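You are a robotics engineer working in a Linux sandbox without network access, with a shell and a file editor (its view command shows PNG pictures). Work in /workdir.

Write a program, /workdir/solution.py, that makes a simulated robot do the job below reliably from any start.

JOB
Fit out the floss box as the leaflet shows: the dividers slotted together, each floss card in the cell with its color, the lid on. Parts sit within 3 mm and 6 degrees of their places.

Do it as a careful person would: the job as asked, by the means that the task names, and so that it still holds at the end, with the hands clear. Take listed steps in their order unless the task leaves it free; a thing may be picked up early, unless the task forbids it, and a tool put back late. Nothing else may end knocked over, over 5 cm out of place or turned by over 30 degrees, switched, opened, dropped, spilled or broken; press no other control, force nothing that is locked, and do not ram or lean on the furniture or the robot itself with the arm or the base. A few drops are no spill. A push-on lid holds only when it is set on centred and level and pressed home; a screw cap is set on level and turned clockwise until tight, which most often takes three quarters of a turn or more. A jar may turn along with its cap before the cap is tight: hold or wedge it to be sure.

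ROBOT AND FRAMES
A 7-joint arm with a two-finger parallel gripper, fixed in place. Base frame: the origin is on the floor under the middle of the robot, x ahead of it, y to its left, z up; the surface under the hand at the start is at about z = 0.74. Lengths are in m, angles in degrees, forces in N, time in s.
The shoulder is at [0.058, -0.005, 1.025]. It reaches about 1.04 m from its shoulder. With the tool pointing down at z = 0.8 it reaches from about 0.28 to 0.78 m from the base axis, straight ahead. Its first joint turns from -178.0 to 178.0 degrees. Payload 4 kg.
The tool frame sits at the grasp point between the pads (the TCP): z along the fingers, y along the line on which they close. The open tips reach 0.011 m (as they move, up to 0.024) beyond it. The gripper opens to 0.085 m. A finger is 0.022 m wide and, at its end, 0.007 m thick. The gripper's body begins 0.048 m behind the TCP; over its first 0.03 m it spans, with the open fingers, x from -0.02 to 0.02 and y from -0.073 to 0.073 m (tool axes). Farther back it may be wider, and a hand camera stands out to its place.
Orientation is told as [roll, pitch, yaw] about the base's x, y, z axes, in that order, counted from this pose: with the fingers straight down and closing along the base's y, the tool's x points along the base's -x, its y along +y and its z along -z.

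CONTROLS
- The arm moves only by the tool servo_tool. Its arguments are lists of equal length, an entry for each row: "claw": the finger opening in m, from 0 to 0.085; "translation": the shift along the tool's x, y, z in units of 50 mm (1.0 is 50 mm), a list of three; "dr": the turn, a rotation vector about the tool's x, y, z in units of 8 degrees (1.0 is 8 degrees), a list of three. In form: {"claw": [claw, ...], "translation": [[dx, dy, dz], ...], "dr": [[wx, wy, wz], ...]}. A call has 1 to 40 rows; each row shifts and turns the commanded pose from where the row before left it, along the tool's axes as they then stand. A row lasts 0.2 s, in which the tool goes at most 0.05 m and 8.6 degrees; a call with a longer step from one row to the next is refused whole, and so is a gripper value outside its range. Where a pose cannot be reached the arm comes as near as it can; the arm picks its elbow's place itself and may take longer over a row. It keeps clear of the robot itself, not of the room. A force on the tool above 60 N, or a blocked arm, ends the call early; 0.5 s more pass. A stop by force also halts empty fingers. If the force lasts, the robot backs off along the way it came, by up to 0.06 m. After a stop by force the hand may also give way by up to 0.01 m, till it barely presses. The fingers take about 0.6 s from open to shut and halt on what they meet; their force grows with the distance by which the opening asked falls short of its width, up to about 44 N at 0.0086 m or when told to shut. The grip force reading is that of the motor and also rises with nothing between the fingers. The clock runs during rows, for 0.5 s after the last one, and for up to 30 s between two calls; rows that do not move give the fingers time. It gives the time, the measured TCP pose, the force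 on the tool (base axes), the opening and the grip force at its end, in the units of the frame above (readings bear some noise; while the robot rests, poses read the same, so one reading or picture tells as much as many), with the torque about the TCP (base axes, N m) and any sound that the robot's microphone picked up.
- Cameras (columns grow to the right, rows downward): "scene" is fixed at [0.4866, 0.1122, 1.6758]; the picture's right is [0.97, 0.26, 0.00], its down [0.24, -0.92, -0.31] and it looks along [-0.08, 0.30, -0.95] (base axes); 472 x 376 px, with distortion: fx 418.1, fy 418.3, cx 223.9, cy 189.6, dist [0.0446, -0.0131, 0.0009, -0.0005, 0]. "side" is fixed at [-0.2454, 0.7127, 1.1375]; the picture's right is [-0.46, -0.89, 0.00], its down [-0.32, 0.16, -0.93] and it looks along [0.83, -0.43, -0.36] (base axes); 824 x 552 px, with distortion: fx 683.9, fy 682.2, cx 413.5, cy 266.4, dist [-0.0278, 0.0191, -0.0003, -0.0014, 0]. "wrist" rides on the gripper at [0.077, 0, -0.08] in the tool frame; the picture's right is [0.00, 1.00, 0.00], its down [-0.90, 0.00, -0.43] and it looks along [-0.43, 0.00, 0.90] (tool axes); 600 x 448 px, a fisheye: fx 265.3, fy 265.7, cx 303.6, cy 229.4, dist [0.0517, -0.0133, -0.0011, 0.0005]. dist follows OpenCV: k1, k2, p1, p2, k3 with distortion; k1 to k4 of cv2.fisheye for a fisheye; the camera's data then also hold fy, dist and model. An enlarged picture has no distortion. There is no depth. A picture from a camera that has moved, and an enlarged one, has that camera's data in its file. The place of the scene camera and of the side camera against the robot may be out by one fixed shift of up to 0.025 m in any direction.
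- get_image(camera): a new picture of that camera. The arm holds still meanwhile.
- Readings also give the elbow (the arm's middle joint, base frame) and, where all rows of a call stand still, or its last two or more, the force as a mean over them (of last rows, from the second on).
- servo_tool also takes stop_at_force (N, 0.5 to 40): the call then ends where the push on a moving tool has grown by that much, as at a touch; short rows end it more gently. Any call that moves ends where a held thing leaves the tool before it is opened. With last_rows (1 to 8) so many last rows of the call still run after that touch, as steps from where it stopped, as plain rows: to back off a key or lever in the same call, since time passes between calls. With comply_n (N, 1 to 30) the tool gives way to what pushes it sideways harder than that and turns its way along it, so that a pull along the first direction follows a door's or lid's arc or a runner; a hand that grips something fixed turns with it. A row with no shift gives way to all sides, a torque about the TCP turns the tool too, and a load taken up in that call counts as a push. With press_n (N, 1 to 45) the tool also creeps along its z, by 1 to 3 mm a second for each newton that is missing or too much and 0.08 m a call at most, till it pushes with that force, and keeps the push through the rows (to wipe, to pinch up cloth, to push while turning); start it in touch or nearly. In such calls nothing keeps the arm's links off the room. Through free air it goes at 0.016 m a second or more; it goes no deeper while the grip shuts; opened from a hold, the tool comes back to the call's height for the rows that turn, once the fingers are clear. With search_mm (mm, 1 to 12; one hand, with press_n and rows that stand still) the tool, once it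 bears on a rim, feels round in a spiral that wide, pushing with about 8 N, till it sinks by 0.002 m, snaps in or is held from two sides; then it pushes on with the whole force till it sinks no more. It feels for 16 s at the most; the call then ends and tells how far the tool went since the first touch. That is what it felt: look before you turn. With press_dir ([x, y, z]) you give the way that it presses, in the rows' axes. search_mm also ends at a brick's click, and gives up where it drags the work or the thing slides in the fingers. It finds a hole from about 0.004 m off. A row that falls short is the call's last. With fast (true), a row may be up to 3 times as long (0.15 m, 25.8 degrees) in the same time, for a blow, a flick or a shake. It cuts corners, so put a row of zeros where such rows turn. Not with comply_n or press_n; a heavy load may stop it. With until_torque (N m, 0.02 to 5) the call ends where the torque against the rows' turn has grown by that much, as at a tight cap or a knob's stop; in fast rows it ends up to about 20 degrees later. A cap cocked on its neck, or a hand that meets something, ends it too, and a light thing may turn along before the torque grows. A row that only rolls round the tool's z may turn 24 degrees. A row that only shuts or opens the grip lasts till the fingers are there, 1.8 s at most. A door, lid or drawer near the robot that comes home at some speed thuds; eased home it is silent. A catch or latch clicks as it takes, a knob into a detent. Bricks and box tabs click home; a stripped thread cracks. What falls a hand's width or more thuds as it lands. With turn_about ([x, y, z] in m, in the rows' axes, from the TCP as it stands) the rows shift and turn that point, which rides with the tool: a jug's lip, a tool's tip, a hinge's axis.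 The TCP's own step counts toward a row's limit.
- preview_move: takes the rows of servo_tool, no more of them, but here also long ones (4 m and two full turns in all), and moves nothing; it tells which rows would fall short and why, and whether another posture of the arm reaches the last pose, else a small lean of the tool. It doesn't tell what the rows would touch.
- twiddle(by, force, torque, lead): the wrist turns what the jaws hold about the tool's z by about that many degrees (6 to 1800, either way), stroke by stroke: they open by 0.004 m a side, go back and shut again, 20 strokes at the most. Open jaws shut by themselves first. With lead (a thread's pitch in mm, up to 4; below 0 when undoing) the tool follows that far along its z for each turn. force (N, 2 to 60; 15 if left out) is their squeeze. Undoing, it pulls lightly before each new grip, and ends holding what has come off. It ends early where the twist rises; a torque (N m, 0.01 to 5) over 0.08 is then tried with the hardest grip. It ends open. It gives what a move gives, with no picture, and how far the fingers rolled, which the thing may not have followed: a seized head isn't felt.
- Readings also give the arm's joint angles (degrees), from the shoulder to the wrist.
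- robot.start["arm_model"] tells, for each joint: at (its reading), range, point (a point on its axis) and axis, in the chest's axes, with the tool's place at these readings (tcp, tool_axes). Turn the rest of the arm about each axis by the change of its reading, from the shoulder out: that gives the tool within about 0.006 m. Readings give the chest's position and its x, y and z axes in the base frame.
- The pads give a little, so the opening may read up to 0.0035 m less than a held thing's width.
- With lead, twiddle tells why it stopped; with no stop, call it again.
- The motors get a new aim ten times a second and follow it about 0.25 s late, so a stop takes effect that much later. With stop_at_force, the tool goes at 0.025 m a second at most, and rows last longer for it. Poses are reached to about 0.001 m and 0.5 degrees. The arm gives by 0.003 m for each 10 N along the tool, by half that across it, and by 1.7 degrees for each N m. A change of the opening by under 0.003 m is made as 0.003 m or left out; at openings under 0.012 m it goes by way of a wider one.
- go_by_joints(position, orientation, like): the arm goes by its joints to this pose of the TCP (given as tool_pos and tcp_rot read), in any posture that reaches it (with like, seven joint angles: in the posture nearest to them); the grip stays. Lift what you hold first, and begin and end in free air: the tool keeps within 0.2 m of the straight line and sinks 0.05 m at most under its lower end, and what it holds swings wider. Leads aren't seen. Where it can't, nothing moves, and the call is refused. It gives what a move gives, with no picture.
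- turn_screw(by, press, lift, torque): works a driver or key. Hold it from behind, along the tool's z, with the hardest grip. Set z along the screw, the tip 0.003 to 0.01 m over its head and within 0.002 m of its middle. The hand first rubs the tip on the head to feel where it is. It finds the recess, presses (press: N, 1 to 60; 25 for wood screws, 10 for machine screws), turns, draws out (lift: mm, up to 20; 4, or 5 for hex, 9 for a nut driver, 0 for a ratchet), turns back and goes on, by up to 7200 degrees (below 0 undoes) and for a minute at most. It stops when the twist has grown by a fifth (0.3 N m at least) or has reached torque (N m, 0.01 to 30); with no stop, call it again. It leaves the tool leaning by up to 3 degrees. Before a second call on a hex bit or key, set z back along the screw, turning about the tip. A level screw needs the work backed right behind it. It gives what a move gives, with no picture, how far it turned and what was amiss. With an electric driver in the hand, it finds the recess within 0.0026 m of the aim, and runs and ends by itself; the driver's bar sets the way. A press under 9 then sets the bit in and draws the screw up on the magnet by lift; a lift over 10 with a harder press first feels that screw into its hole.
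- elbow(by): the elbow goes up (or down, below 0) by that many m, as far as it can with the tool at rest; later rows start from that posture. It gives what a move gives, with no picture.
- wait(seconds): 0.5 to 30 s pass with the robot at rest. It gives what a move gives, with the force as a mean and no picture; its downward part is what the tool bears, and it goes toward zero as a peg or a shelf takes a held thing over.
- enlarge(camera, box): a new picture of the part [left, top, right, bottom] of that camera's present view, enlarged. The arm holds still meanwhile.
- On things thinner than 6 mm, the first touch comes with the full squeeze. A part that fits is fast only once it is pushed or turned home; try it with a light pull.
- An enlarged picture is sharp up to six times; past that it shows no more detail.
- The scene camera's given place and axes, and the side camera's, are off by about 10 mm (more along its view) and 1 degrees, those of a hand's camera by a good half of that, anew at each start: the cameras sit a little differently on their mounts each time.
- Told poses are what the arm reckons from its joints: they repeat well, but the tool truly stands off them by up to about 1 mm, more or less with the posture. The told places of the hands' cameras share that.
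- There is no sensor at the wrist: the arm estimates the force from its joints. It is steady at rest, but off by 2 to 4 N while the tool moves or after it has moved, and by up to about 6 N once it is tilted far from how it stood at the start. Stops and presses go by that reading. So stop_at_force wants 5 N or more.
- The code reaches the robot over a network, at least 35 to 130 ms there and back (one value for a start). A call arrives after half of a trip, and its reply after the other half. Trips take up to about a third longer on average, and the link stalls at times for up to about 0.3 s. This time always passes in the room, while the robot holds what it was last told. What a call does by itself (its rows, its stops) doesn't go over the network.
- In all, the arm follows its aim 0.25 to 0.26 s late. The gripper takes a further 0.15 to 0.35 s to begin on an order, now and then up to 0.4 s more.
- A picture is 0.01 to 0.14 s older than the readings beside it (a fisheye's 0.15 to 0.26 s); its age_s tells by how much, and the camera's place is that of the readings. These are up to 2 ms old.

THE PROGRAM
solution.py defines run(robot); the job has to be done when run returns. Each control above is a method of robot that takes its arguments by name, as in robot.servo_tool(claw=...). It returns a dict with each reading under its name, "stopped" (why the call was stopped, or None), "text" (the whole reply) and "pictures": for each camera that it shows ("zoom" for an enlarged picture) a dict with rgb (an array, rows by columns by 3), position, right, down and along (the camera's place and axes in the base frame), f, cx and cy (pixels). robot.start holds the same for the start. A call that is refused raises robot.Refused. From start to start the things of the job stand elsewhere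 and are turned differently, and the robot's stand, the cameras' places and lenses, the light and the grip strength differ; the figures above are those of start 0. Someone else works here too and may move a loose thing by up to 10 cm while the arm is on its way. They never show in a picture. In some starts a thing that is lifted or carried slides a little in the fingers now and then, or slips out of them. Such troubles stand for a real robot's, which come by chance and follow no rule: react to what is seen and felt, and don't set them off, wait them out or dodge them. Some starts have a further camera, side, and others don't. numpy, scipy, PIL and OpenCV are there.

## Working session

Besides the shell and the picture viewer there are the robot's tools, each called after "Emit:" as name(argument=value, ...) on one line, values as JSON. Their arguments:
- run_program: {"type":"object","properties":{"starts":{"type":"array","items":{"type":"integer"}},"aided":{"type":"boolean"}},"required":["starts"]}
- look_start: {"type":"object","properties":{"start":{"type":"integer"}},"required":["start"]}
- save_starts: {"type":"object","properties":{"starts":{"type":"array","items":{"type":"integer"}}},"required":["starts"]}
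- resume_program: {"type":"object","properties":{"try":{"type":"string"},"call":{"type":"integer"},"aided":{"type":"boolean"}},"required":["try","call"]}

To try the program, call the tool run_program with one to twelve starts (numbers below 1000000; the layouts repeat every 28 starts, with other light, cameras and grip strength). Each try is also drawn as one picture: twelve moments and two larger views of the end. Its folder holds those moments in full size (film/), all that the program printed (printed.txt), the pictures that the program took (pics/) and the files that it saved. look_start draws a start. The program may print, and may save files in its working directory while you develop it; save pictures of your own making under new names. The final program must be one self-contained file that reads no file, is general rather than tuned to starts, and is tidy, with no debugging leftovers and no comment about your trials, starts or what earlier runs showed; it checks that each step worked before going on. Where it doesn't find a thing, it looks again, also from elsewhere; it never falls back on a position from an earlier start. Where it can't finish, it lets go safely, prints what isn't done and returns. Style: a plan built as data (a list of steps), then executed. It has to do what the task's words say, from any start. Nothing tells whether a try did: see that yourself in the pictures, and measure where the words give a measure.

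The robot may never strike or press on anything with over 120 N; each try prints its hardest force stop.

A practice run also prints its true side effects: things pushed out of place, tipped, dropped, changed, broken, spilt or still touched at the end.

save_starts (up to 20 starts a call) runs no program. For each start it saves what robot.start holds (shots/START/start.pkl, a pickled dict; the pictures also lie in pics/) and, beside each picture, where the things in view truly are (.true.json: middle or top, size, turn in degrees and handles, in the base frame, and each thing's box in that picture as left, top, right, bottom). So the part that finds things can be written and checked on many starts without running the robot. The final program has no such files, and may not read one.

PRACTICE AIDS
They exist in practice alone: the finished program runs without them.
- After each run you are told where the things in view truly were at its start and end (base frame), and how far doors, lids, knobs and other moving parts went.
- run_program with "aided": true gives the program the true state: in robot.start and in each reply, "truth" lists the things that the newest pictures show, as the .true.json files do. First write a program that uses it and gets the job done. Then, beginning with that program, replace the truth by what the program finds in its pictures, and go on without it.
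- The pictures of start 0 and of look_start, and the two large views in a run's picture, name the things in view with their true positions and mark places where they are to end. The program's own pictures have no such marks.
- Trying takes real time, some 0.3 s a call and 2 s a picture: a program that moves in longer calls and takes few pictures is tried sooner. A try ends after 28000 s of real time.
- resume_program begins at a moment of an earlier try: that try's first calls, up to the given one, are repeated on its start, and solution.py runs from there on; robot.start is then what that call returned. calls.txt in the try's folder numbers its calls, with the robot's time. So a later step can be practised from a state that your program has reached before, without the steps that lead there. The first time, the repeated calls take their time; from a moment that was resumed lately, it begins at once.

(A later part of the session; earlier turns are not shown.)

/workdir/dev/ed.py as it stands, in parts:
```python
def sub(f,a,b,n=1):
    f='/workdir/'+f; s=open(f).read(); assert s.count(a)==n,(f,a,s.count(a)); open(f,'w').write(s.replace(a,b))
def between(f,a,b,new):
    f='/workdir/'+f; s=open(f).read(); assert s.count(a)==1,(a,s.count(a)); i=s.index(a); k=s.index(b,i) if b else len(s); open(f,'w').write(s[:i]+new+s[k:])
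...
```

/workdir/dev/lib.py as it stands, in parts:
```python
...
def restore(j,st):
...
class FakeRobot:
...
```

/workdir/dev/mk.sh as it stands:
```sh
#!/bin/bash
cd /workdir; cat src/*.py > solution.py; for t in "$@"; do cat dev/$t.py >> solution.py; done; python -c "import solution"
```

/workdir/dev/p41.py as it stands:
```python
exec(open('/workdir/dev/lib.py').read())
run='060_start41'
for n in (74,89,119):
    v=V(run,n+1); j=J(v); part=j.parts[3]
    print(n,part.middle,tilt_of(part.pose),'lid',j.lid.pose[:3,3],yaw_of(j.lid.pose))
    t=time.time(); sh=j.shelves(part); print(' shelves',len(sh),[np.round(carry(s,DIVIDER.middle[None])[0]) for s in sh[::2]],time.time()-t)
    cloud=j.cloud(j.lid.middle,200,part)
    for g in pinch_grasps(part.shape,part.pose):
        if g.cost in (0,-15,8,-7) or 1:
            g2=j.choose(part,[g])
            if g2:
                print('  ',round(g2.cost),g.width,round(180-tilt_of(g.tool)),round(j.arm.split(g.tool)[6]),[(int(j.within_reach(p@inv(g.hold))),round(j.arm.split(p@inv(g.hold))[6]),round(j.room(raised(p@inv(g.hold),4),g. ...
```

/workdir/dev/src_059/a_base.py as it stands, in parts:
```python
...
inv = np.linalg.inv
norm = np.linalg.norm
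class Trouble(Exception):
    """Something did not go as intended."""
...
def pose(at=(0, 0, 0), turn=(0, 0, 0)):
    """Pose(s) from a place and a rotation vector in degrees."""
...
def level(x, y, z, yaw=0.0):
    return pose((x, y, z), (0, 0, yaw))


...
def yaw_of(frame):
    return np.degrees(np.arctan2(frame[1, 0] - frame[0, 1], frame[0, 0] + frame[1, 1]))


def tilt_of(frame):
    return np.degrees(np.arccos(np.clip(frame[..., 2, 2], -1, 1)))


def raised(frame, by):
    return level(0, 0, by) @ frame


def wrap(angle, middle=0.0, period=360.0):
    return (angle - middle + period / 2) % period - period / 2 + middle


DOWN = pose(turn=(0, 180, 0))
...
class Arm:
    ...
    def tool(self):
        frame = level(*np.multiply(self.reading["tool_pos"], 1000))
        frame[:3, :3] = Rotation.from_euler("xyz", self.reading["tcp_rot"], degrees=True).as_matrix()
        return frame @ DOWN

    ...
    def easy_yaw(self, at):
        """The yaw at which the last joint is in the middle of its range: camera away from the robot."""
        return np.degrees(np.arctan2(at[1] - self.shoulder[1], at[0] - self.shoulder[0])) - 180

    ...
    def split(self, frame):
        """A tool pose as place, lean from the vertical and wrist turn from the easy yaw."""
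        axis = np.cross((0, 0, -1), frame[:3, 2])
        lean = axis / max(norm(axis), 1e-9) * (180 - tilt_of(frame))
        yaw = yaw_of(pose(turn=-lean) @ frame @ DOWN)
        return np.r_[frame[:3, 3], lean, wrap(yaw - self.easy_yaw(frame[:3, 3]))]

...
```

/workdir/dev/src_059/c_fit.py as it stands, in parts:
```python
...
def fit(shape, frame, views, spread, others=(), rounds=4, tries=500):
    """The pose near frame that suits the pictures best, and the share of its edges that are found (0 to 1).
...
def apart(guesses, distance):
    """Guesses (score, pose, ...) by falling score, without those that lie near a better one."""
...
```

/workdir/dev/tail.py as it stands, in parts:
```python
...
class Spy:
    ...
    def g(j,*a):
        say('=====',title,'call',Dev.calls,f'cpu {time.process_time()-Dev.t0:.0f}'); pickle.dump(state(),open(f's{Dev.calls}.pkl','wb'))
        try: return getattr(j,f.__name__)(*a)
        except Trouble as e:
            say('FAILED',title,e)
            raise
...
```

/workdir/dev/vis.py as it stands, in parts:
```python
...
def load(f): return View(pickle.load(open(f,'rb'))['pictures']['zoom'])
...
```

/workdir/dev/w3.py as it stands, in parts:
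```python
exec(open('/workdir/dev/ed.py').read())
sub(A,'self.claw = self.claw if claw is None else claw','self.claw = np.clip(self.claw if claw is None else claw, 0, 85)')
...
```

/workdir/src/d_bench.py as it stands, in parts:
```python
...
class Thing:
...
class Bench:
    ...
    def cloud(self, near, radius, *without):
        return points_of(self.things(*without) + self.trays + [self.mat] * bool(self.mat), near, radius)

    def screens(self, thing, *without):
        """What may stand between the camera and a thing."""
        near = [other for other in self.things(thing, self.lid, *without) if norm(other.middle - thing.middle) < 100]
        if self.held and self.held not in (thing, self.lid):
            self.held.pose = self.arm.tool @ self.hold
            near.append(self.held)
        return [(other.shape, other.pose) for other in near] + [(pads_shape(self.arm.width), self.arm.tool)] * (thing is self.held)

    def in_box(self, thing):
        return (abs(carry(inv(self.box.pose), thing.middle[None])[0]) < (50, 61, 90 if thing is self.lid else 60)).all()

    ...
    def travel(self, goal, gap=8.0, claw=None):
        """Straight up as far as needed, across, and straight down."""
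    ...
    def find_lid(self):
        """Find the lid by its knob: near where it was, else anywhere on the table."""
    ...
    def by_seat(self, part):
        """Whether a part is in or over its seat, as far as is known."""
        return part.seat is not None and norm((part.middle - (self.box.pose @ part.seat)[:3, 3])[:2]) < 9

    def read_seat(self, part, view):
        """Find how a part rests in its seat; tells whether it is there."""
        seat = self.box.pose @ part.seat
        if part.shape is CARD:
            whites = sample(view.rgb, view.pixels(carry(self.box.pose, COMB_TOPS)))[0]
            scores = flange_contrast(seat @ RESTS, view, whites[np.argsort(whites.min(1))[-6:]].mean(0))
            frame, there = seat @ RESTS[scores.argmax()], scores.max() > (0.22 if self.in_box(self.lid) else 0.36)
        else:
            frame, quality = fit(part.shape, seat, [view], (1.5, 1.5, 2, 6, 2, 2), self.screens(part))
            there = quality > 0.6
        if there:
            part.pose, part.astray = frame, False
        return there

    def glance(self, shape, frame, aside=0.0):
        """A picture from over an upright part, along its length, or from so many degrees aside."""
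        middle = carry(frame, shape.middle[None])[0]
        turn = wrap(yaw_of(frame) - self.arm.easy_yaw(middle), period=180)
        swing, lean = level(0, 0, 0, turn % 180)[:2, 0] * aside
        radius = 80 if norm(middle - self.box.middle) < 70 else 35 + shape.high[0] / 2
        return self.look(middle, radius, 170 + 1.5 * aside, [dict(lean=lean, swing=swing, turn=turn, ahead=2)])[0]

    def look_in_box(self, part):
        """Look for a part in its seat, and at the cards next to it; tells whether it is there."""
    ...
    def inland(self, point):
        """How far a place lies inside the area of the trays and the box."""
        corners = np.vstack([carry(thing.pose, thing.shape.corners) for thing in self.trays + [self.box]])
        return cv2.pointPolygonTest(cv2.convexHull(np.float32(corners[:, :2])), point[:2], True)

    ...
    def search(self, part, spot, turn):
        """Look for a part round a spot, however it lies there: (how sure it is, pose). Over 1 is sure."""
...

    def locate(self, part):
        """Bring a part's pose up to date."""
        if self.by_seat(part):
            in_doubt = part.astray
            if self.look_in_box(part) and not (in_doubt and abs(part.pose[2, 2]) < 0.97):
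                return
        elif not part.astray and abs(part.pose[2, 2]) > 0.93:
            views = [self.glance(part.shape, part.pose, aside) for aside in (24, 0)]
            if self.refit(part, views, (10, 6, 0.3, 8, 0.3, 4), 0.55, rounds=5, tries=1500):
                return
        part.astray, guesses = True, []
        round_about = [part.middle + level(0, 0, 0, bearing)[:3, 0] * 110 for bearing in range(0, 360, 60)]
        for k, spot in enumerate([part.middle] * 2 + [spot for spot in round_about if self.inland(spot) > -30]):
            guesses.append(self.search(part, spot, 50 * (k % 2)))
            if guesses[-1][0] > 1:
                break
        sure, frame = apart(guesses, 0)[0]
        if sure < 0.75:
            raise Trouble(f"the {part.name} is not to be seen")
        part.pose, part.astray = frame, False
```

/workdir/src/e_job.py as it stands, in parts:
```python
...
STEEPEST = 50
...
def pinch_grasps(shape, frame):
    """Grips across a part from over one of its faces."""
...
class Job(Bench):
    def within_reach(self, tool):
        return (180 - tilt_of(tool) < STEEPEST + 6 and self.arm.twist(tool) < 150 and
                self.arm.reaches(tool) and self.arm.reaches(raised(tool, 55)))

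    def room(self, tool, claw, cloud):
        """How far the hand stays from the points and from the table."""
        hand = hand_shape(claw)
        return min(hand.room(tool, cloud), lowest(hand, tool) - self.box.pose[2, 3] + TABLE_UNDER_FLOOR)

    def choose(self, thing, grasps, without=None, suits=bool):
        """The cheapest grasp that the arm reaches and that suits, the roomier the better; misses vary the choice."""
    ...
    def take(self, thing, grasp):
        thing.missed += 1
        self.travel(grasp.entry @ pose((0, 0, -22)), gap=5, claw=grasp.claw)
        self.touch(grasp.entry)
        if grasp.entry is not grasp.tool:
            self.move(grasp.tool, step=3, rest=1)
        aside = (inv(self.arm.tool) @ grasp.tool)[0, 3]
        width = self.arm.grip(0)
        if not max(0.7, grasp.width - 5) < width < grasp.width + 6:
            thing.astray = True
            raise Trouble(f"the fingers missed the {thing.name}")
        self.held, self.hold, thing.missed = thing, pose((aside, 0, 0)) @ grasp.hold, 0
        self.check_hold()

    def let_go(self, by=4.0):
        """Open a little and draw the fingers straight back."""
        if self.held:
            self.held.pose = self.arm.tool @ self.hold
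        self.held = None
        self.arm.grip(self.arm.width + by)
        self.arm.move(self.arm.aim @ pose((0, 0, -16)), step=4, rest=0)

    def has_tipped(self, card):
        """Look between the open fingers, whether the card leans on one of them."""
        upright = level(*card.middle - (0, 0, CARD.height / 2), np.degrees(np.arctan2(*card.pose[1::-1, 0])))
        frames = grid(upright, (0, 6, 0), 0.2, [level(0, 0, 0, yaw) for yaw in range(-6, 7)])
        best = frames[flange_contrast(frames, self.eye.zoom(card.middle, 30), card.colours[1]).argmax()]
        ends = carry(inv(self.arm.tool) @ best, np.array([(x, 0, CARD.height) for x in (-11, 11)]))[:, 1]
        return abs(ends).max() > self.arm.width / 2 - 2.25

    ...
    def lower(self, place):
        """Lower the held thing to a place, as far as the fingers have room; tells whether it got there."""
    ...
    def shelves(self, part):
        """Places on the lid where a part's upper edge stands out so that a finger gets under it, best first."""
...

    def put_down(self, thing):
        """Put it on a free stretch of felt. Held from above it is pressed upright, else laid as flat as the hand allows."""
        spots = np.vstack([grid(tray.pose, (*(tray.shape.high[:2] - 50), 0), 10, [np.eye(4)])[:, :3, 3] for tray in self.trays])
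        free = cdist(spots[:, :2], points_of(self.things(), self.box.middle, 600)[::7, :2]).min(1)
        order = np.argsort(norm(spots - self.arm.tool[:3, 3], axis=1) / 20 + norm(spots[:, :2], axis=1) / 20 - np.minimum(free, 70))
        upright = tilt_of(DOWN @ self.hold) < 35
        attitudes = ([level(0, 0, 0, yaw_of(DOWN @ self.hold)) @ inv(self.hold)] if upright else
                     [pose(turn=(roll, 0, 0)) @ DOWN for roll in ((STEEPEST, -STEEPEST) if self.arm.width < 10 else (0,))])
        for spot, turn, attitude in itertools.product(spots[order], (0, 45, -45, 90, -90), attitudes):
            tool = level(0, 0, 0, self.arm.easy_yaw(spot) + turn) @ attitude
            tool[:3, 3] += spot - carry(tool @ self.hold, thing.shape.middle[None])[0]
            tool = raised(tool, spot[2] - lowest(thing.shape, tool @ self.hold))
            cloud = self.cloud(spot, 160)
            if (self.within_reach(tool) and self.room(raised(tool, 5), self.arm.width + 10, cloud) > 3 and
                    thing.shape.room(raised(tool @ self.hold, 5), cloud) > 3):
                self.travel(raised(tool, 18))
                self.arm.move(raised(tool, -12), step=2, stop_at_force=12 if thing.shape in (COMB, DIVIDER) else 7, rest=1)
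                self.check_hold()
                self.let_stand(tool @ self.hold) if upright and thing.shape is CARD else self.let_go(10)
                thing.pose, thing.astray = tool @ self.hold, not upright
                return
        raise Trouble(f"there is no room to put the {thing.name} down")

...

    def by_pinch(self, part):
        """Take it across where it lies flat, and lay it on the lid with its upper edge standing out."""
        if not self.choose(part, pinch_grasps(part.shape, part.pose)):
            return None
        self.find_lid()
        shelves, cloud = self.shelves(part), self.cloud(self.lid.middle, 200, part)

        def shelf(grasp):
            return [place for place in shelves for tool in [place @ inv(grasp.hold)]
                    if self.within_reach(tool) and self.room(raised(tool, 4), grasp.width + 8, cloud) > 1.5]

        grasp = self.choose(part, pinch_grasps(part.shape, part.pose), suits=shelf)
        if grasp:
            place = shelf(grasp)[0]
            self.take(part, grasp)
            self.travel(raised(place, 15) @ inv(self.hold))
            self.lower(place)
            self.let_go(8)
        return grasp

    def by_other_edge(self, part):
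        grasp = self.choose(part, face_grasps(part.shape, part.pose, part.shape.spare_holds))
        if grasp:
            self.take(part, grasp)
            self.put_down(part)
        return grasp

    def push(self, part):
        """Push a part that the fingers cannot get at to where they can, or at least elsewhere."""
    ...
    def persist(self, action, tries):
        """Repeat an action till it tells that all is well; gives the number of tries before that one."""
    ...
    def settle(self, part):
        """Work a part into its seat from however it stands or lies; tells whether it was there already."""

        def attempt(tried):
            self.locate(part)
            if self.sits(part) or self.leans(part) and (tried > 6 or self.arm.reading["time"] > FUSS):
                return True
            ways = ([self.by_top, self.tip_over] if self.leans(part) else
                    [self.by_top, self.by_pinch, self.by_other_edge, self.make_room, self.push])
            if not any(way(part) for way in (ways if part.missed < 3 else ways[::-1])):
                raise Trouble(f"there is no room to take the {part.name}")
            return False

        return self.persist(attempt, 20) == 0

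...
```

```bash
cd /workdir; sed -i 's/for p in sh\[::2\]\])$/for p in sh[1::2]])/; s/round(j.room(raised(p@inv(g.hold),4),g.width+8,cloud),1))/float(round(j.room(raised(p@inv(g.hold),4),g.width+8,cloud),1)),int(j.arm.reaches(p@inv(g.hold))),int(j.arm.reaches(raised(p@inv(g.hold),55))))/' dev/p41.py; sed -i 's/(74,89,119)/(89,)/' dev/p41.py; python dev/p41.py | head -30
```

```text
89 [628.51 347.64 751.99] 90.38844963804004 lid [760.02 324.29 752.04] 132.15275382023268
 shelves 6 [array([731., 357., 787.]), array([744., 369., 787.]), array([717., 344., 787.])] 0.23308682441711426
   -15 38 0 -14 [(0, -166, -3.3, 0, 0), (0, -166, 2.5, 0, 0), (0, -166, 2.5, 0, 0)]
   0 38 0 -14 [(0, -166, -3.3, 0, 0), (0, -166, 2.5, 0, 0), (0, -166, 2.5, 0, 0)]
   -3 38 12 -15 [(0, -166, -3.3, 0, 0), (0, -166, 3.1, 0, 0), (0, -166, 0.6, 0, 0)]
   12 38 12 -15 [(0, -166, -3.0, 0, 0), (0, -166, 3.4, 0, 0), (0, -166, 0.9, 0, 0)]
   25 38 25 -15 [(0, -166, -1.1, 0, 0), (0, -167, 4.2, 0, 0), (0, -166, -1.1, 0, 0)]
   -1 24 0 -14 [(0, -165, 3.1, 0, 0), (0, -165, -3.3, 0, 0), (0, -165, 3.1, 0, 0)]
   8 24 0 -14 [(0, -165, 4.6, 0, 0), (0, -165, -3.3, 0, 0), (0, -165, 4.6, 0, 0)]
   19 24 12 -15 [(0, -165, 2.7, 0, 0), (0, -166, -3.3, 0, 0), (0, -165, 2.7, 0, 0)]
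   20 24 12 -15 [(0, -165, 4.1, 0, 0), (0, -166, -3.3, 0, 0), (0, -165, 4.2, 0, 0)]
   33 24 25 -15 [(0, -165, 2.6, 0, 0), (0, -166, -3.3, 0, 0), (0, -165, 3.8, 0, 0)]
   9 24 0 -16 [(0, -166, 3.1, 0, 0), (0, -166, 3.1, 0, 0), (0, -166, -3.3, 0, 0)]
   17 24 0 -16 [(0, -166, 4.6, 0, 0), (0, -166, 4.6, 0, 0), (0, -166, -3.3, 0, 0)]
   28 24 12 -16 [(0, -166, 2.8, 0, 0), (0, -166, 2.9, 0, 0), (0, -166, -1.1, 0, 0)]
   29 24 12 -16 [(0, -166, 3.9, 0, 0), (0, -166, 3.9, 0, 0), (0, -166, -1.1, 0, 0)]
   42 24 25 -16 [(0, -166, 3.5, 0, 0), (0, -167, 3.5, 0, 0), (0, -166, -0.1, 0, 0)]
   27 24 0 -14 [(0, -165, 3.1, 0, 0), (0, -165, 3.1, 0, 0), (0, -164, 3.1, 1, 1)]
   24 24 0 -14 [(0, -165, 4.6, 0, 0), (0, -165, 4.6, 0, 0), (0, -164, 4.6, 1, 1)]
   39 24 12 -14 [(0, -165, 2.9, 0, 0), (0, -165, 2.8, 0, 0), (0, -164, 2.9, 0, 0)]
   36 24 12 -14 [(0, -165, 4.0, 0, 0), (0, -165, 4.0, 0, 0), (0, -164, 3.9, 0, 0)]
   53 24 25 -14 [(0, -165, 2.3, 0, 0), (0, -165, 2.4, 0, 0), (0, -165, 2.4, 0, 0)]
   49 24 25 -14 [(0, -165, 3.7, 0, 0), (0, -165, 2.5, 0, 0), (0, -165, 3.6, 0, 0)]
   26 24 0 -16 [(0, -166, 3.1, 0, 0), (0, -167, 3.1, 0, 0), (0, -166, 3.1, 0, 0)]
   33 24 0 -16 [(0, -166, 4.6, 0, 0), (0, -167, 4.6, 0, 0), (0, -166, 4.6, 0, 0)]
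   44 24 12 -16 [(0, -166, 2.6, 0, 0), (0, -167, 5.0, 0, 0), (0, -166, 2.6, 0, 0)]
   45 24 12 -16 [(0, -166, 4.1, 0, 0), (0, -167, 5.0, 0, 0), (0, -166, 4.1, 0, 0)]
   43 24 12 -16 [(0, -166, 2.9, 0, 0), (0, -167, 2.9, 0, 0), (0, -166, 2.8, 0, 0)]
   45 24 12 -16 [(0, -166, 4.0, 0, 0), (0, -167, 3.9, 0, 0), (0, -166, 4.0, 0, 0)]
   58 24 25 -16 [(0, -166, 3.9, 0, 0), (0, -167, 5.0, 0, 0), (0, -166, 3.9, 0, 0)]
```

```bash
cd /workdir; cat > dev/p42.py <<'E'
exec(open('/workdir/dev/lib.py').read())
import os,re
seen={}
for d in sorted(glob.glob('/workdir/runs/0[4-6]*_start*')):
    s=int(d.split('start')[1]); fs=sorted([f for f in glob.glob(d+'/s*.pkl')],key=lambda f:int(re.findall(r's(\d+)\.pkl',f)[0]))
    if len(fs)>1 and os.path.basename(fs[0])=='s0.pkl': seen[s%28]=(s,fs[1])
for lay,(s,f) in sorted(seen.items()):
    st=pickle.load(open(f,'rb'))
    if st['lid'] is None: continue
    j=restore(Job(FakeRobot()),st); out=[]
    for k in (0,3,8):
        part=j.parts[k]; sh=j.shelves(part); cloud=j.cloud(j.lid.middle,200,part)
        T=level(500,0,752)@pose(turn=(90,0,0))
        ok=[(g.cost,g.width) for g in pinch_grasps(part.shape,T) if g.tool[2,2]<0 and any(j.within_reach(p@inv(g.hold)) and j.room(raised(p@inv(g.hold),4),g.width+8,cloud)>1.5 for p in sh)]
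        out.append((len(sh)//len(part.shape.twins),len(ok),min(ok) if ok else None))
    print(lay,s,np.round(j.lid.pose[:2,3]),round(norm(j.lid.pose[:2,3]-(58,-5))),[(a,b,c and (round(c[0]),c[1])) for a,b,c in out],flush=True)
E
python dev/p42.py
```

```text
1 29 [743. 164.] 706 [(6, 80, (-15, 24)), (5, 94, (-15, 38)), (6, 40, (-15, 38))]
2 30 [750. 300.] 756 [(4, 62, (-7, 24)), (3, 24, (-7, 24)), (3, 24, (-3, 38))]
3 31 [761. 325.] 776 [(6, 56, (-3, 24)), (6, 52, (-3, 38)), (6, 28, (-3, 38))]
4 32 [672. 384.] 727 [(6, 44, (-7, 24)), (5, 56, (-7, 24)), (5, 26, (-7, 41))]
5 33 [807. 199.] 776 [(6, 84, (-3, 24)), (4, 68, (-3, 38)), (6, 32, (-3, 38))]
6 34 [755. 309.] 764 [(3, 20, (-3, 24)), (3, 18, (-3, 38)), (3, 8, (5, 41))]
7 35 [707. 249.] 697 [(4, 80, (-15, 24)), (3, 40, (-15, 38)), (3, 32, (-15, 38))]
8 36 [678. 361.] 720 [(3, 26, (-15, 24)), (3, 34, (-15, 38)), (3, 32, (-15, 38))]
9 37 [676. 297.] 688 [(3, 28, (-15, 24)), (3, 44, (-15, 38)), (3, 32, (-15, 38))]
10 38 [708. 210.] 684 [(6, 56, (-15, 24)), (6, 72, (-15, 38)), (6, 32, (-15, 38))]
11 11 [774. 271.] 768 [(3, 20, (-3, 24)), (3, 22, (-3, 38)), (4, 24, (-3, 38))]
12 40 [591. 402.] 670 [(6, 56, (-15, 24)), (6, 76, (-15, 38)), (6, 32, (-15, 38))]
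13 41 [761. 323.] 776 [(3, 18, (-3, 24)), (3, 18, (-3, 38)), (3, 8, (5, 41))]
14 14 [757. 309.] 766 [(3, 18, (-3, 24)), (2, 18, (-3, 38)), (3, 8, (5, 41))]
15 43 [714. 221.] 694 [(3, 28, (-15, 24)), (3, 44, (-15, 38)), (3, 32, (-15, 38))]
16 44 [636. 314.] 660 [(5, 58, (-15, 24)), (3, 46, (-15, 38)), (4, 32, (-15, 38))]
17 45 [713. 275.] 712 [(6, 84, (-15, 24)), (6, 100, (-15, 38)), (6, 40, (-15, 38))]
19 19 [677. 293.] 687 [(3, 28, (-15, 24)), (3, 40, (-15, 38)), (3, 32, (-15, 38))]
20 20 [755. 281.] 754 [(4, 40, (-3, 24)), (2, 22, (-3, 38)), (2, 8, (5, 41))]
21 21 [711. 187.] 681 [(5, 92, (-15, 24)), (4, 108, (-15, 38)), (6, 40, (-15, 38))]
23 23 [791. 316.] 800 [(6, 64, (-3, 24)), (5, 64, (-3, 38)), (6, 32, (-3, 38))]
24 24 [739. 308.] 749 [(3, 22, (-7, 24)), (3, 24, (-7, 24)), (3, 24, (-3, 38))]
26 26 [711. 344.] 740 [(3, 22, (-7, 24)), (3, 24, (-7, 24)), (3, 24, (-3, 38))]
27 27 [572. 330.] 613 [(6, 92, (-15, 24)), (6, 112, (-15, 38)), (6, 40, (-15, 38))]
```

```bash
cd /workdir; grep -v "^    move\|^  view" runs/060_start44/log.txt | grep -n -B3 -A14 "slipped" | cut -c1-200 | head -70; for r in 059_start29 059_start32; do echo $r; grep -v "^    move\|^  view" runs/$r/log.txt | grep -A4 "slipped" | cut -c1-200 | head -40; done
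```

```text
124-=== yellow card call 217 cpu 24
125-  refit yellow card v[69, 70] q0.84 True [402.3 538.6 750.3] y-135.2 t0.1 d[-0.3 -0.   0.1][0.1 0.  0.4] ERR[0.2 0.6 0.8] ty-45.0 tt0
126- take yellow card w1.5 lean 0 cost 0 claw 16 scoop False
127:TROUBLE the yellow card slipped out
128- search yellow card 8 v73 at [408.1 533.3] 0.79 0.34/0.45* 0.29/0.46 0.26/0.43 0.26/0.42 [402.  538.9 791.4] y-90.3 t177.6 ERR[0.3 0.7 0.9] ty-45.0 tt0
129- search yellow card 8 v76 at [408.1 533.3] 0.86 0.38/0.47* 0.34/0.59 0.39/0.23 0.29/0.44 [405.4 533.8 751.2] y45.3 t8.5 ERR[ 1.8 -2.7  1.5] ty-45.0 tt0
130- UNWIND [1.8, 51.3, -52.9, 89.4, 7.8, 41.9, 20.2]
131-  refit box v[77, 78, 79] q0.72 True [504.9 434.1 748.7] y52.4 t0.0 d[0.2 0.4 0. ][-0.  -0.  -0.1] ERR[-0.1  0.1  0.2] ty53.0 tt0
132- search yellow card 8 v79 at [518.1 533.3] 0.00 0.47/0.15 0.47/0.16 0.46/0.15 0.40/0.17 [405.5 534.7 798. ] y-136.6 t1.7 ERR none near
133- search yellow card 8 v82 at [463.1 628.6] 0.00 0.47/0.06 0.45/0.11 0.45/0.08 0.43/0.14 [407.4 532.6 796. ] y-138.8 t4.6 ERR none near
134- UNWIND [15.0, 60.3, -50.1, 64.8, 11.3, 53.0, 16.5]
135- search yellow card 8 v85 at [353.1 628.6] 0.85 0.33/0.58* 0.36/0.46 0.31/0.57 0.31/0.58 [397.9 542.7 751.1] y45.2 t7.6 ERR[-2.3  1.7  1.4] ty-45.0 tt0
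136- search yellow card 8 v88 at [298.1 533.3] 0.95 0.41/0.53* 0.39/0.51 0.36/0.53 0.35/0.54 [400.4 538.7 793.8] y112.7 t166.7 ERR[-1.   4.4  3.8] ty-45.0 tt0
137- UNWIND [0.5, 53.3, -65.2, 98.9, 21.7, 40.3, 9.1]
138- search yellow card 8 v91 at [353.1 438.1] 0.00 0.33/0.26 0.33/0.25 0.33/0.24 0.31/0.27 [408.  532.1 796.1] y-141.2 t3.9 ERR none near
139-  refit box v[92, 93, 94] q0.71 True [505.3 433.6 748.7] y52.5 t0.0 d[-0.1 -0.6  0. ][-0.   0.   0.1] ERR[ 0.3 -0.4  0.2] ty53.0 tt0
140- search yellow card 8 v94 at [463.1 438.1] 0.00 0.39/0.32 0.38/0.31 0.36/0.17 0.35/0.19 [407.6 534.5 798.2] y-136.1 t3.9 ERR none near
141- take yellow card w1.5 lean 13 cost 0 claw 16 scoop False
--
146- put_down yellow card call 293
147-  TILT c294 servo_tool d4 +0.1/5 gre -1.6/23 tea -2.2/21
148-  TILT c296 servo_tool d3 +0.7/0
149:TROUBLE the yellow card slipped out
150- search yellow card 8 v97 at [704.9 190.9] 1.29 0.57/0.68* 0.56/0.68 0.55/0.68 0.55/0.68 [707.1 166.1 754. ] y91.8 t90.7 ERR[ 0.6  0.6 -0.2] ty-54.0 tt90
151- UNWIND [-44.8, 31.7, -50.4, 116.4, 151.5, -20.9, -122.2]
152-TROUBLE the lid is not to be seen
153- search yellow card 8 v110 at [686.6 165.6] 1.33 0.59/0.71* [707.4 166.  754.8] y91.6 t90.3 ERR[0.9 0.4 0.7] ty-54.0 tt90
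154- UNWIND [-16.7, 49.2, -50.5, 86.8, 18.1, 42.2, 3.9]
155- UNWIND [-15.9, 35.4, -52.9, 101.7, 0.0, 34.5, 23.2]
156- UNWIND [0.7, 37.4, -59.3, 108.1, 4.1, 26.8, 22.9]
157- UNWIND [-56.9, 61.2, -90.7, 115.9, 65.8, 38.1, -29.0]
158-TROUBLE the lid is not to be seen
159- search yellow card 8 v123 at [686.9 165.4] 1.34 0.58/0.75* [707.1 166.2 753.9] y91.7 t90.4 ERR[ 0.7  0.6 -0.2] ty-54.0 tt90
160- UNWIND [-23.1, 40.4, -51.1, 88.4, 8.0, 44.6, 13.5]
161- UNWIND [-16.0, 35.6, -53.0, 101.7, -0.2, 34.6, 23.9]
162- UNWIND [0.6, 37.5, -59.4, 108.0, 4.1, 26.9, 22.8]
163- UNWIND [-27.6, 24.6, -25.2, 116.0, 127.4, -31.2, -100.9]
059_start29
TROUBLE the red card slipped out
 search red card 6 v60 at [428.9 446.4] 0.97 0.41/0.57* 0.41/0.54 0.36/0.59 0.32/0.52 [411.4 461.4 791.1] y46.9 t173.0 ERR[-0.4  0.1  0.8] ty-45.0 tt4
 search red card 6 v63 at [428.9 446.4] 1.06 0.45/0.61* 0.45/0.61 0.40/0.46 0.32/0.56 [411.2 461.4 790.9] y47.8 t175.7 ERR[ 0.1 -0.6  0.5] ty-45.0 tt4
 take red card w1.5 lean 4 cost 0 claw 16 scoop False
 UNWIND [-15.0, 55.2, -66.0, 101.9, 26.1, 36.8, 5.4]
TROUBLE the red card slipped out
 search red card 6 v66 at [418.9 456.8] 0.97 0.40/0.60* 0.33/0.39 0.29/0.52 0.23/0.57 [412.5 461.3 790.6] y48.0 t171.6 ERR[-0.7  0.4  0.4] ty-45.0 tt6
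 search red card 6 v69 at [418.9 456.8] 1.03 0.42/0.66* 0.41/0.66 0.34/0.51 0.30/0.58 [412.6 461.2 791.3] y48.3 t173.9 ERR[-0.  -0.3  0.9] ty-45.0 tt6
 take red card w1.5 lean 6 cost 0 claw 16 scoop False
 UNWIND [-12.0, 52.8, -62.2, 101.7, 20.4, 35.4, 10.1]
--
TROUBLE the teal card slipped out
 search teal card 10 v96 at [374.9 362. ] 0.84 0.34/0.57* 0.35/0.52 0.33/0.47 0.27/0.53 [372.5 362.5 749.2] y45.2 t0.1 ERR[-0.5 -0.5 -0.3] ty-45.0 tt0
 search teal card 10 v99 at [374.9 362. ] 0.97 0.40/0.61* 0.40/0.55 0.42/0.44 0.37/0.52 [373.5 362.7 790.2] y159.9 t179.8 ERR[ 0.5 -0.3 -0.3] ty-45.0 tt0
 UNWIND [-31.7, 55.5, -76.3, 118.0, 36.9, 34.7, -3.5]
 search teal card 10 v102 at [484.9 362. ] 0.95 0.44/0.42* 0.39/0.50 0.39/0.43 0.36/0.46 [372.7 362.7 790.8] y37.7 t171.5 ERR[ 1.7 -2.6  0.5] ty-45.0 tt0
059_start32
```

```bash
cd /workdir; cp -r src dev/src_060; cat dev/ed.py; cat > /tmp/e1.py <<'E'
exec(open('/workdir/dev/ed.py').read())
between(D,"    def locate(self, part):","@@END@@" if False else "        part.pose, part.astray = frame, False\n@@", "") if False else None
s=open(D).read()
i=s.index("    def locate(self, part):")
s=s[:i]+'''    def stands_at(self, part, frame, spread):
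        """Look closely whether a part stands upright about there, and if so take its pose from that."""
        views = [self.glance(part.shape, frame, aside) for aside in (24, 0)]
        frame, quality = fit(part.shape, frame, views, spread, self.screens(part), rounds=5, tries=1500)
        if quality > 0.55:
            part.pose, part.astray = frame, False
        return quality > 0.55

    def track_down(self, part):
        """Search where a part was last known and round about. One that seems to stand gets a close look too."""
        part.astray, guesses = True, []
        round_about = [part.middle + level(0, 0, 0, bearing)[:3, 0] * 110 for bearing in range(0, 360, 60)]
        for k, spot in enumerate([part.middle] * 2 + [spot for spot in round_about if self.inland(spot) > -30]):
            sure, frame = self.search(part, spot, 50 * (k % 2))
            if sure > 0.7 and abs(frame[2, 2]) > 0.93 and not self.in_box(Thing(part.name, part.shape, frame)):
                if self.stands_at(part, frame, (6, 6, 3, 10, 3, 10)):
                    return
                sure *= 0.78
            guesses.append((sure, frame))
            if sure > 1:
                break
        sure, frame = apart(guesses, 0)[0]
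        if sure < 0.75:
            raise Trouble(f"the {part.name} is not to be seen")
        part.pose, part.astray = frame, False

    def locate(self, part):
        """Bring a part's pose up to date. One that has slipped out near its rails may well stand in them again."""
        rails, astray, spread = self.rails[self.parts.index(part)].pose, part.astray, (10, 6, 0.3, 8, 0.3, 4)
        if self.by_seat(part):
            found = self.look_in_box(part) and not (astray and abs(part.pose[2, 2]) < 0.97)
        elif astray:
            found = norm((part.middle - rails[:3, 3])[:2]) < 40 and self.stands_at(part, rails, spread)
        else:
            found = abs(part.pose[2, 2]) > 0.93 and self.stands_at(part, part.pose, spread)
        if not found:
            self.track_down(part)
'''
open(D,'w').write(s)
sub(D,"turn = wrap(yaw_of(frame) - self.arm.easy_yaw(middle), period=180)","turn = wrap(bearing_of(frame) - self.arm.easy_yaw(middle), period=180)")
sub(A,'''def tilt_of(frame):''','''def bearing_of(frame):
    """The level direction of the x axis."""
    return np.degrees(np.arctan2(frame[1, 0], frame[0, 0]))


def tilt_of(frame):''')
sub(E,"np.degrees(np.arctan2(*card.pose[1::-1, 0])))","bearing_of(card.pose))")
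sub(E,"< width < grasp.width + 6:","< width < grasp.width + (6 if grasp.width > 10 else 1.8):")
between(E,"    def by_pinch(self, part):","    def by_other_edge",'''    def by_pinch(self, part):
        """Take it across where it lies flat, and lay it on the lid with its upper edge standing out.

        Where the wrist cannot turn so far, it is first laid down another way round.
        """
        grasps = functools.partial(pinch_grasps, part.shape, part.pose)
        easiest = self.choose(part, grasps())
        if not easiest:
            return None
        self.find_lid()
        shelves, cloud = self.shelves(part), self.cloud(self.lid.middle, 200, part)

        def shelf(grasp):
            return [place for place in shelves for tool in [place @ inv(grasp.hold)]
                    if self.within_reach(tool) and self.room(raised(tool, 4), grasp.width + 8, cloud) > 1.5]

        grasp = self.choose(part, grasps(), suits=shelf)
        self.take(part, grasp or easiest)
        if grasp:
            place = shelf(grasp)[0]
            self.travel(raised(place, 15) @ inv(self.hold))
            self.lower(place)
            self.let_go(8)
        else:
            self.put_down(part)
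        return True

''')
sub(E,'''        attitudes = ([level(0, 0, 0, yaw_of(DOWN @ self.hold)) @ inv(self.hold)] if upright else
                     [pose(turn=(roll, 0, 0)) @ DOWN for roll in ((STEEPEST, -STEEPEST) if self.arm.width < 10 else (0,))])
        for spot, turn, attitude in itertools.product(spots[order], (0, 45, -45, 90, -90), attitudes):''',
'''        turns, face = (0, 45, -45, 90, -90), (DOWN @ self.hold)[:3, 1]
        if upright:
            attitudes = [level(0, 0, 0, yaw_of(DOWN @ self.hold)) @ inv(self.hold)]
        elif self.arm.width < 10:
            attitudes = [pose(turn=(roll, 0, 0)) @ DOWN for roll in (STEEPEST, -STEEPEST)]
        else:  # crosswise, it can be pinched again with either side of the hand ahead
            turns, attitudes = (90, -90, 60, -60), [pose(turn=np.degrees(np.cross(face, (0, 0, np.sign(face[2]))))) @ DOWN]
        for spot, turn, attitude in itertools.product(spots[order], turns, attitudes):''')
sub(E,"return self.persist(attempt, 20) == 0","return self.persist(attempt, 30) == 0")
E
python /tmp/e1.py; diff -r dev/src_060 src | head -5; cat > dev/p43.py <<'E'
exec(open('/workdir/dev/lib.py').read())
import os,re
seen={}
for d in sorted(glob.glob('/workdir/runs/0[4-6]*_start*')):
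    s=int(d.split('start')[1]); fs=sorted([f for f in glob.glob(d+'/s*.pkl')],key=lambda f:int(re.findall(r's(\d+)\.pkl',f)[0]))
    if len(fs)>1 and os.path.basename(fs[0])=='s0.pkl': seen[s%28]=(s,fs[1])
class A(Arm):
    tool=None; width=24
    def move(s,*g,**k): s.last=g
for lay,(s,f) in sorted(seen.items()):
    st=pickle.load(open(f,'rb'))
    if st['lid'] is None: continue
    out=[]
    for k in (0,3,8):
      for near in (0,1):
        j=restore(Job(FakeRobot()),st); j.arm.__class__=A
        part=j.parts[k]; sh=j.shelves(part); cloud=j.cloud(j.lid.middle,200,part)
        part.pose=level(*(j.box.middle if near else part.middle)[:2],800)@pose(turn=(90,0,0))
        g=[g for g in pinch_grasps(part.shape,part.pose) if g.tool[2,2]<-.9][1+near*2]
        j.held,j.hold=part,g.hold; j.arm.tool=g.tool; j.arm.width=g.width
        j.travel=lambda T,**k:None; j.check_hold=lambda:None
        def lg(by): j.held=None
        j.let_go=lg
        try: j.put_down(part)
        except Trouble: out.append('NOROOM'); continue
        def shelf(grasp):
            return [place for place in sh for tool in [place @ inv(grasp.hold)] if j.within_reach(tool) and j.room(raised(tool, 4), grasp.width + 8, cloud) > 1.5]
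        g=j.choose(part,pinch_grasps(part.shape,part.pose),suits=shelf)
        out.append(g and (round(g.cost),round(tilt_of(part.pose))))
    print(lay,out,flush=True)
E
python dev/p43.py
```

```text
def sub(f,a,b,n=1):
    f='/workdir/'+f; s=open(f).read(); assert s.count(a)==n,(f,a,s.count(a)); open(f,'w').write(s.replace(a,b))
def between(f,a,b,new):
    f='/workdir/'+f; s=open(f).read(); assert s.count(a)==1,(a,s.count(a)); i=s.index(a); k=s.index(b,i) if b else len(s); open(f,'w').write(s[:i]+new+s[k:])
A,B,C,D,E,F='src/a_base.py src/b_shapes.py src/c_fit.py src/d_bench.py src/e_job.py src/f_plan.py'.split()
diff -r dev/src_060/a_base.py src/a_base.py
52a53,57
> def bearing_of(frame):
>     """The level direction of the x axis."""
>     return np.degrees(np.arctan2(frame[1, 0], frame[0, 0]))
1 [(-13, 90), (-1, 90), (-12, 90), (12, 90), (-12, 90), (-12, 90)]
2 [(0, 90), (13, 90), (49, 90), (-1, 90), (6, 90), (-1, 90)]
3 [(0, 90), (0, 90), (0, 90), (0, 90), (0, 90), (0, 90)]
4 [(-4, 90), (-1, 90), (0, 90), (-1, 90), (-7, 90), (-1, 90)]
5 [(0, 90), (0, 90), (0, 90), (0, 90), (0, 90), (0, 90)]
6 [None, None, 'NOROOM', None, 'NOROOM', (6, 90)]
7 [(-12, 90), (-12, 90), (-12, 90), (-12, 90), (-12, 90), (-12, 90)]
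8 [(-12, 90), (-1, 90), (-12, 90), (-1, 90), (-12, 90), (-1, 90)]
9 [(-12, 90), (-5, 90), (-12, 90), (-5, 90), (-12, 90), (-1, 90)]
10 [(-12, 90), (-5, 90), (-12, 90), (-5, 90), (-12, 90), (-1, 90)]
11 [(23, 90), (7, 90), 'NOROOM', 'NOROOM', 'NOROOM', (12, 90)]
12 [(-12, 90), (-12, 90), (-12, 90), (-12, 90), (-12, 90), (-12, 90)]
13 [(0, 90), (0, 90), (0, 90), (0, 90), (5, 90), (5, 90)]
14 [None, (-1, 90), None, (-1, 90), 'NOROOM', (6, 90)]
15 [(-12, 90), (-13, 90), (-12, 90), (-13, 90), (-12, 90), (-13, 90)]
16 [(-12, 90), (-12, 90), (-12, 90), (-12, 90), (-12, 90), (-12, 90)]
17 [(-12, 90), (-12, 90), (-12, 90), (-12, 90), (-12, 90), (-12, 90)]
19 [(-12, 90), (-12, 90), (-12, 90), (-12, 90), (-12, 90), (-12, 90)]
20 [(0, 90), (0, 90), (0, 90), (0, 90), (5, 90), (5, 90)]
21 [(-11, 90), (4, 90), (-13, 90), (4, 90), (-13, 90), (-7, 90)]
23 [None, (0, 90), None, (0, 90), (0, 90), (0, 90)]
24 [(15, 90), (-2, 90), (24, 90), (-1, 90), (5, 90), (-1, 90)]
26 [(-4, 90), (-1, 90), (-1, 90), (-1, 90), (6, 90), (-1, 90)]
27 [(-12, 90), (-12, 90), (-12, 90), (-12, 90), (-12, 90), (-12, 90)]
```

```bash
cd /workdir; cat > /tmp/e2.py <<'E'
exec(open('/workdir/dev/ed.py').read())
sub(E,'''        turns, face = (0, 45, -45, 90, -90), (DOWN @ self.hold)[:3, 1]
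''','''        face = (DOWN @ self.hold)[:3, 1]
''')
sub(E,'''        else:  # crosswise, it can be pinched again with either side of the hand ahead
            turns, attitudes = (90, -90, 60, -60), [pose(turn=np.degrees(np.cross(face, (0, 0, np.sign(face[2]))))) @ DOWN]
        for spot, turn, attitude in itertools.product(spots[order], turns, attitudes):''','''        else:
            attitudes = [pose(turn=np.degrees(np.cross(face, (0, 0, np.sign(face[2]))))) @ DOWN]
        for spot, turn, attitude in itertools.product(spots[order], (0, 45, -45, 90, -90, 135, -135), attitudes):''')
sub(E,"def put_down(self, thing):","def put_down(self, thing, suits=np.any):")
sub(E,"thing.shape.room(raised(tool @ self.hold, 5), cloud) > 3):","thing.shape.room(raised(tool @ self.hold, 5), cloud) > 3 and suits(tool @ self.hold)):")
sub(E,'''        grasps = functools.partial(pinch_grasps, part.shape, part.pose)
        easiest = self.choose(part, grasps())
''','''        easiest = self.choose(part, pinch_grasps(part.shape, part.pose))
''')
sub(E,'''        grasp = self.choose(part, grasps(), suits=shelf)
        self.take(part, grasp or easiest)''','''        def to_shelf(frame):
            return self.choose(Thing(part.name, part.shape, frame), pinch_grasps(part.shape, frame), part, shelf)

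        grasp = self.choose(part, pinch_grasps(part.shape, part.pose), suits=shelf)
        self.take(part, grasp or easiest)''')
sub(E,'''            self.let_go(8)
        else:
            self.put_down(part)
''','''            self.let_go(8)
        else:
            self.put_down(part, to_shelf)
''')
E
python /tmp/e2.py
python - <<'E'
s=open('/workdir/dev/p43.py').read()
a=s.index("        try: j.put_down(part)"); b=s.index("        def shelf"); c=s.index("        g=j.choose")
s=s[:a]+s[b:c]+'''        t=time.time()
        try: j.put_down(part,lambda F:j.choose(Thing(part.name,part.shape,F),pinch_grasps(part.shape,F),part,shelf))
        except Trouble: out.append(('NOROOM',round(time.time()-t))); continue
'''+s[c:].replace("round(tilt_of(part.pose))","round(time.time()-t)")
s=s.replace("if st['lid'] is None: continue","if st['lid'] is None or lay not in (2,6,11,13,14,23,24): continue")
open('/workdir/dev/p43.py','w').write(s)
E
time python dev/p43.py
```

```text
2 [(0, 1), (13, 1), ('NOROOM', 32), (-1, 1), (-3, 0), (-3, 0)]
6 [('NOROOM', 33), ('NOROOM', 77), ('NOROOM', 34), ('NOROOM', 61), ('NOROOM', 42), (7, 2)]
11 [(21, 4), (7, 1), ('NOROOM', 33), (-1, 1), (-3, 0), (-3, 0)]
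13 [(-3, 0), (-3, 0), (-3, 0), (-3, 0), (8, 1), (8, 0)]
14 [(60, 8), (-3, 0), (-3, 2), (-3, 0), (46, 3), (7, 2)]
23 [(-3, 0), (-3, 0), (-3, 0), (-3, 0), (-3, 0), (-3, 0)]
24 [(45, 4), (-1, 1), (24, 2), (-1, 1), (-3, 0), (-3, 0)]
real	6m7.799s
user	5m58.699s
sys	0m9.134s
```

```bash
cd /workdir; dev/mk.sh tail
```

```text
(no output)
```

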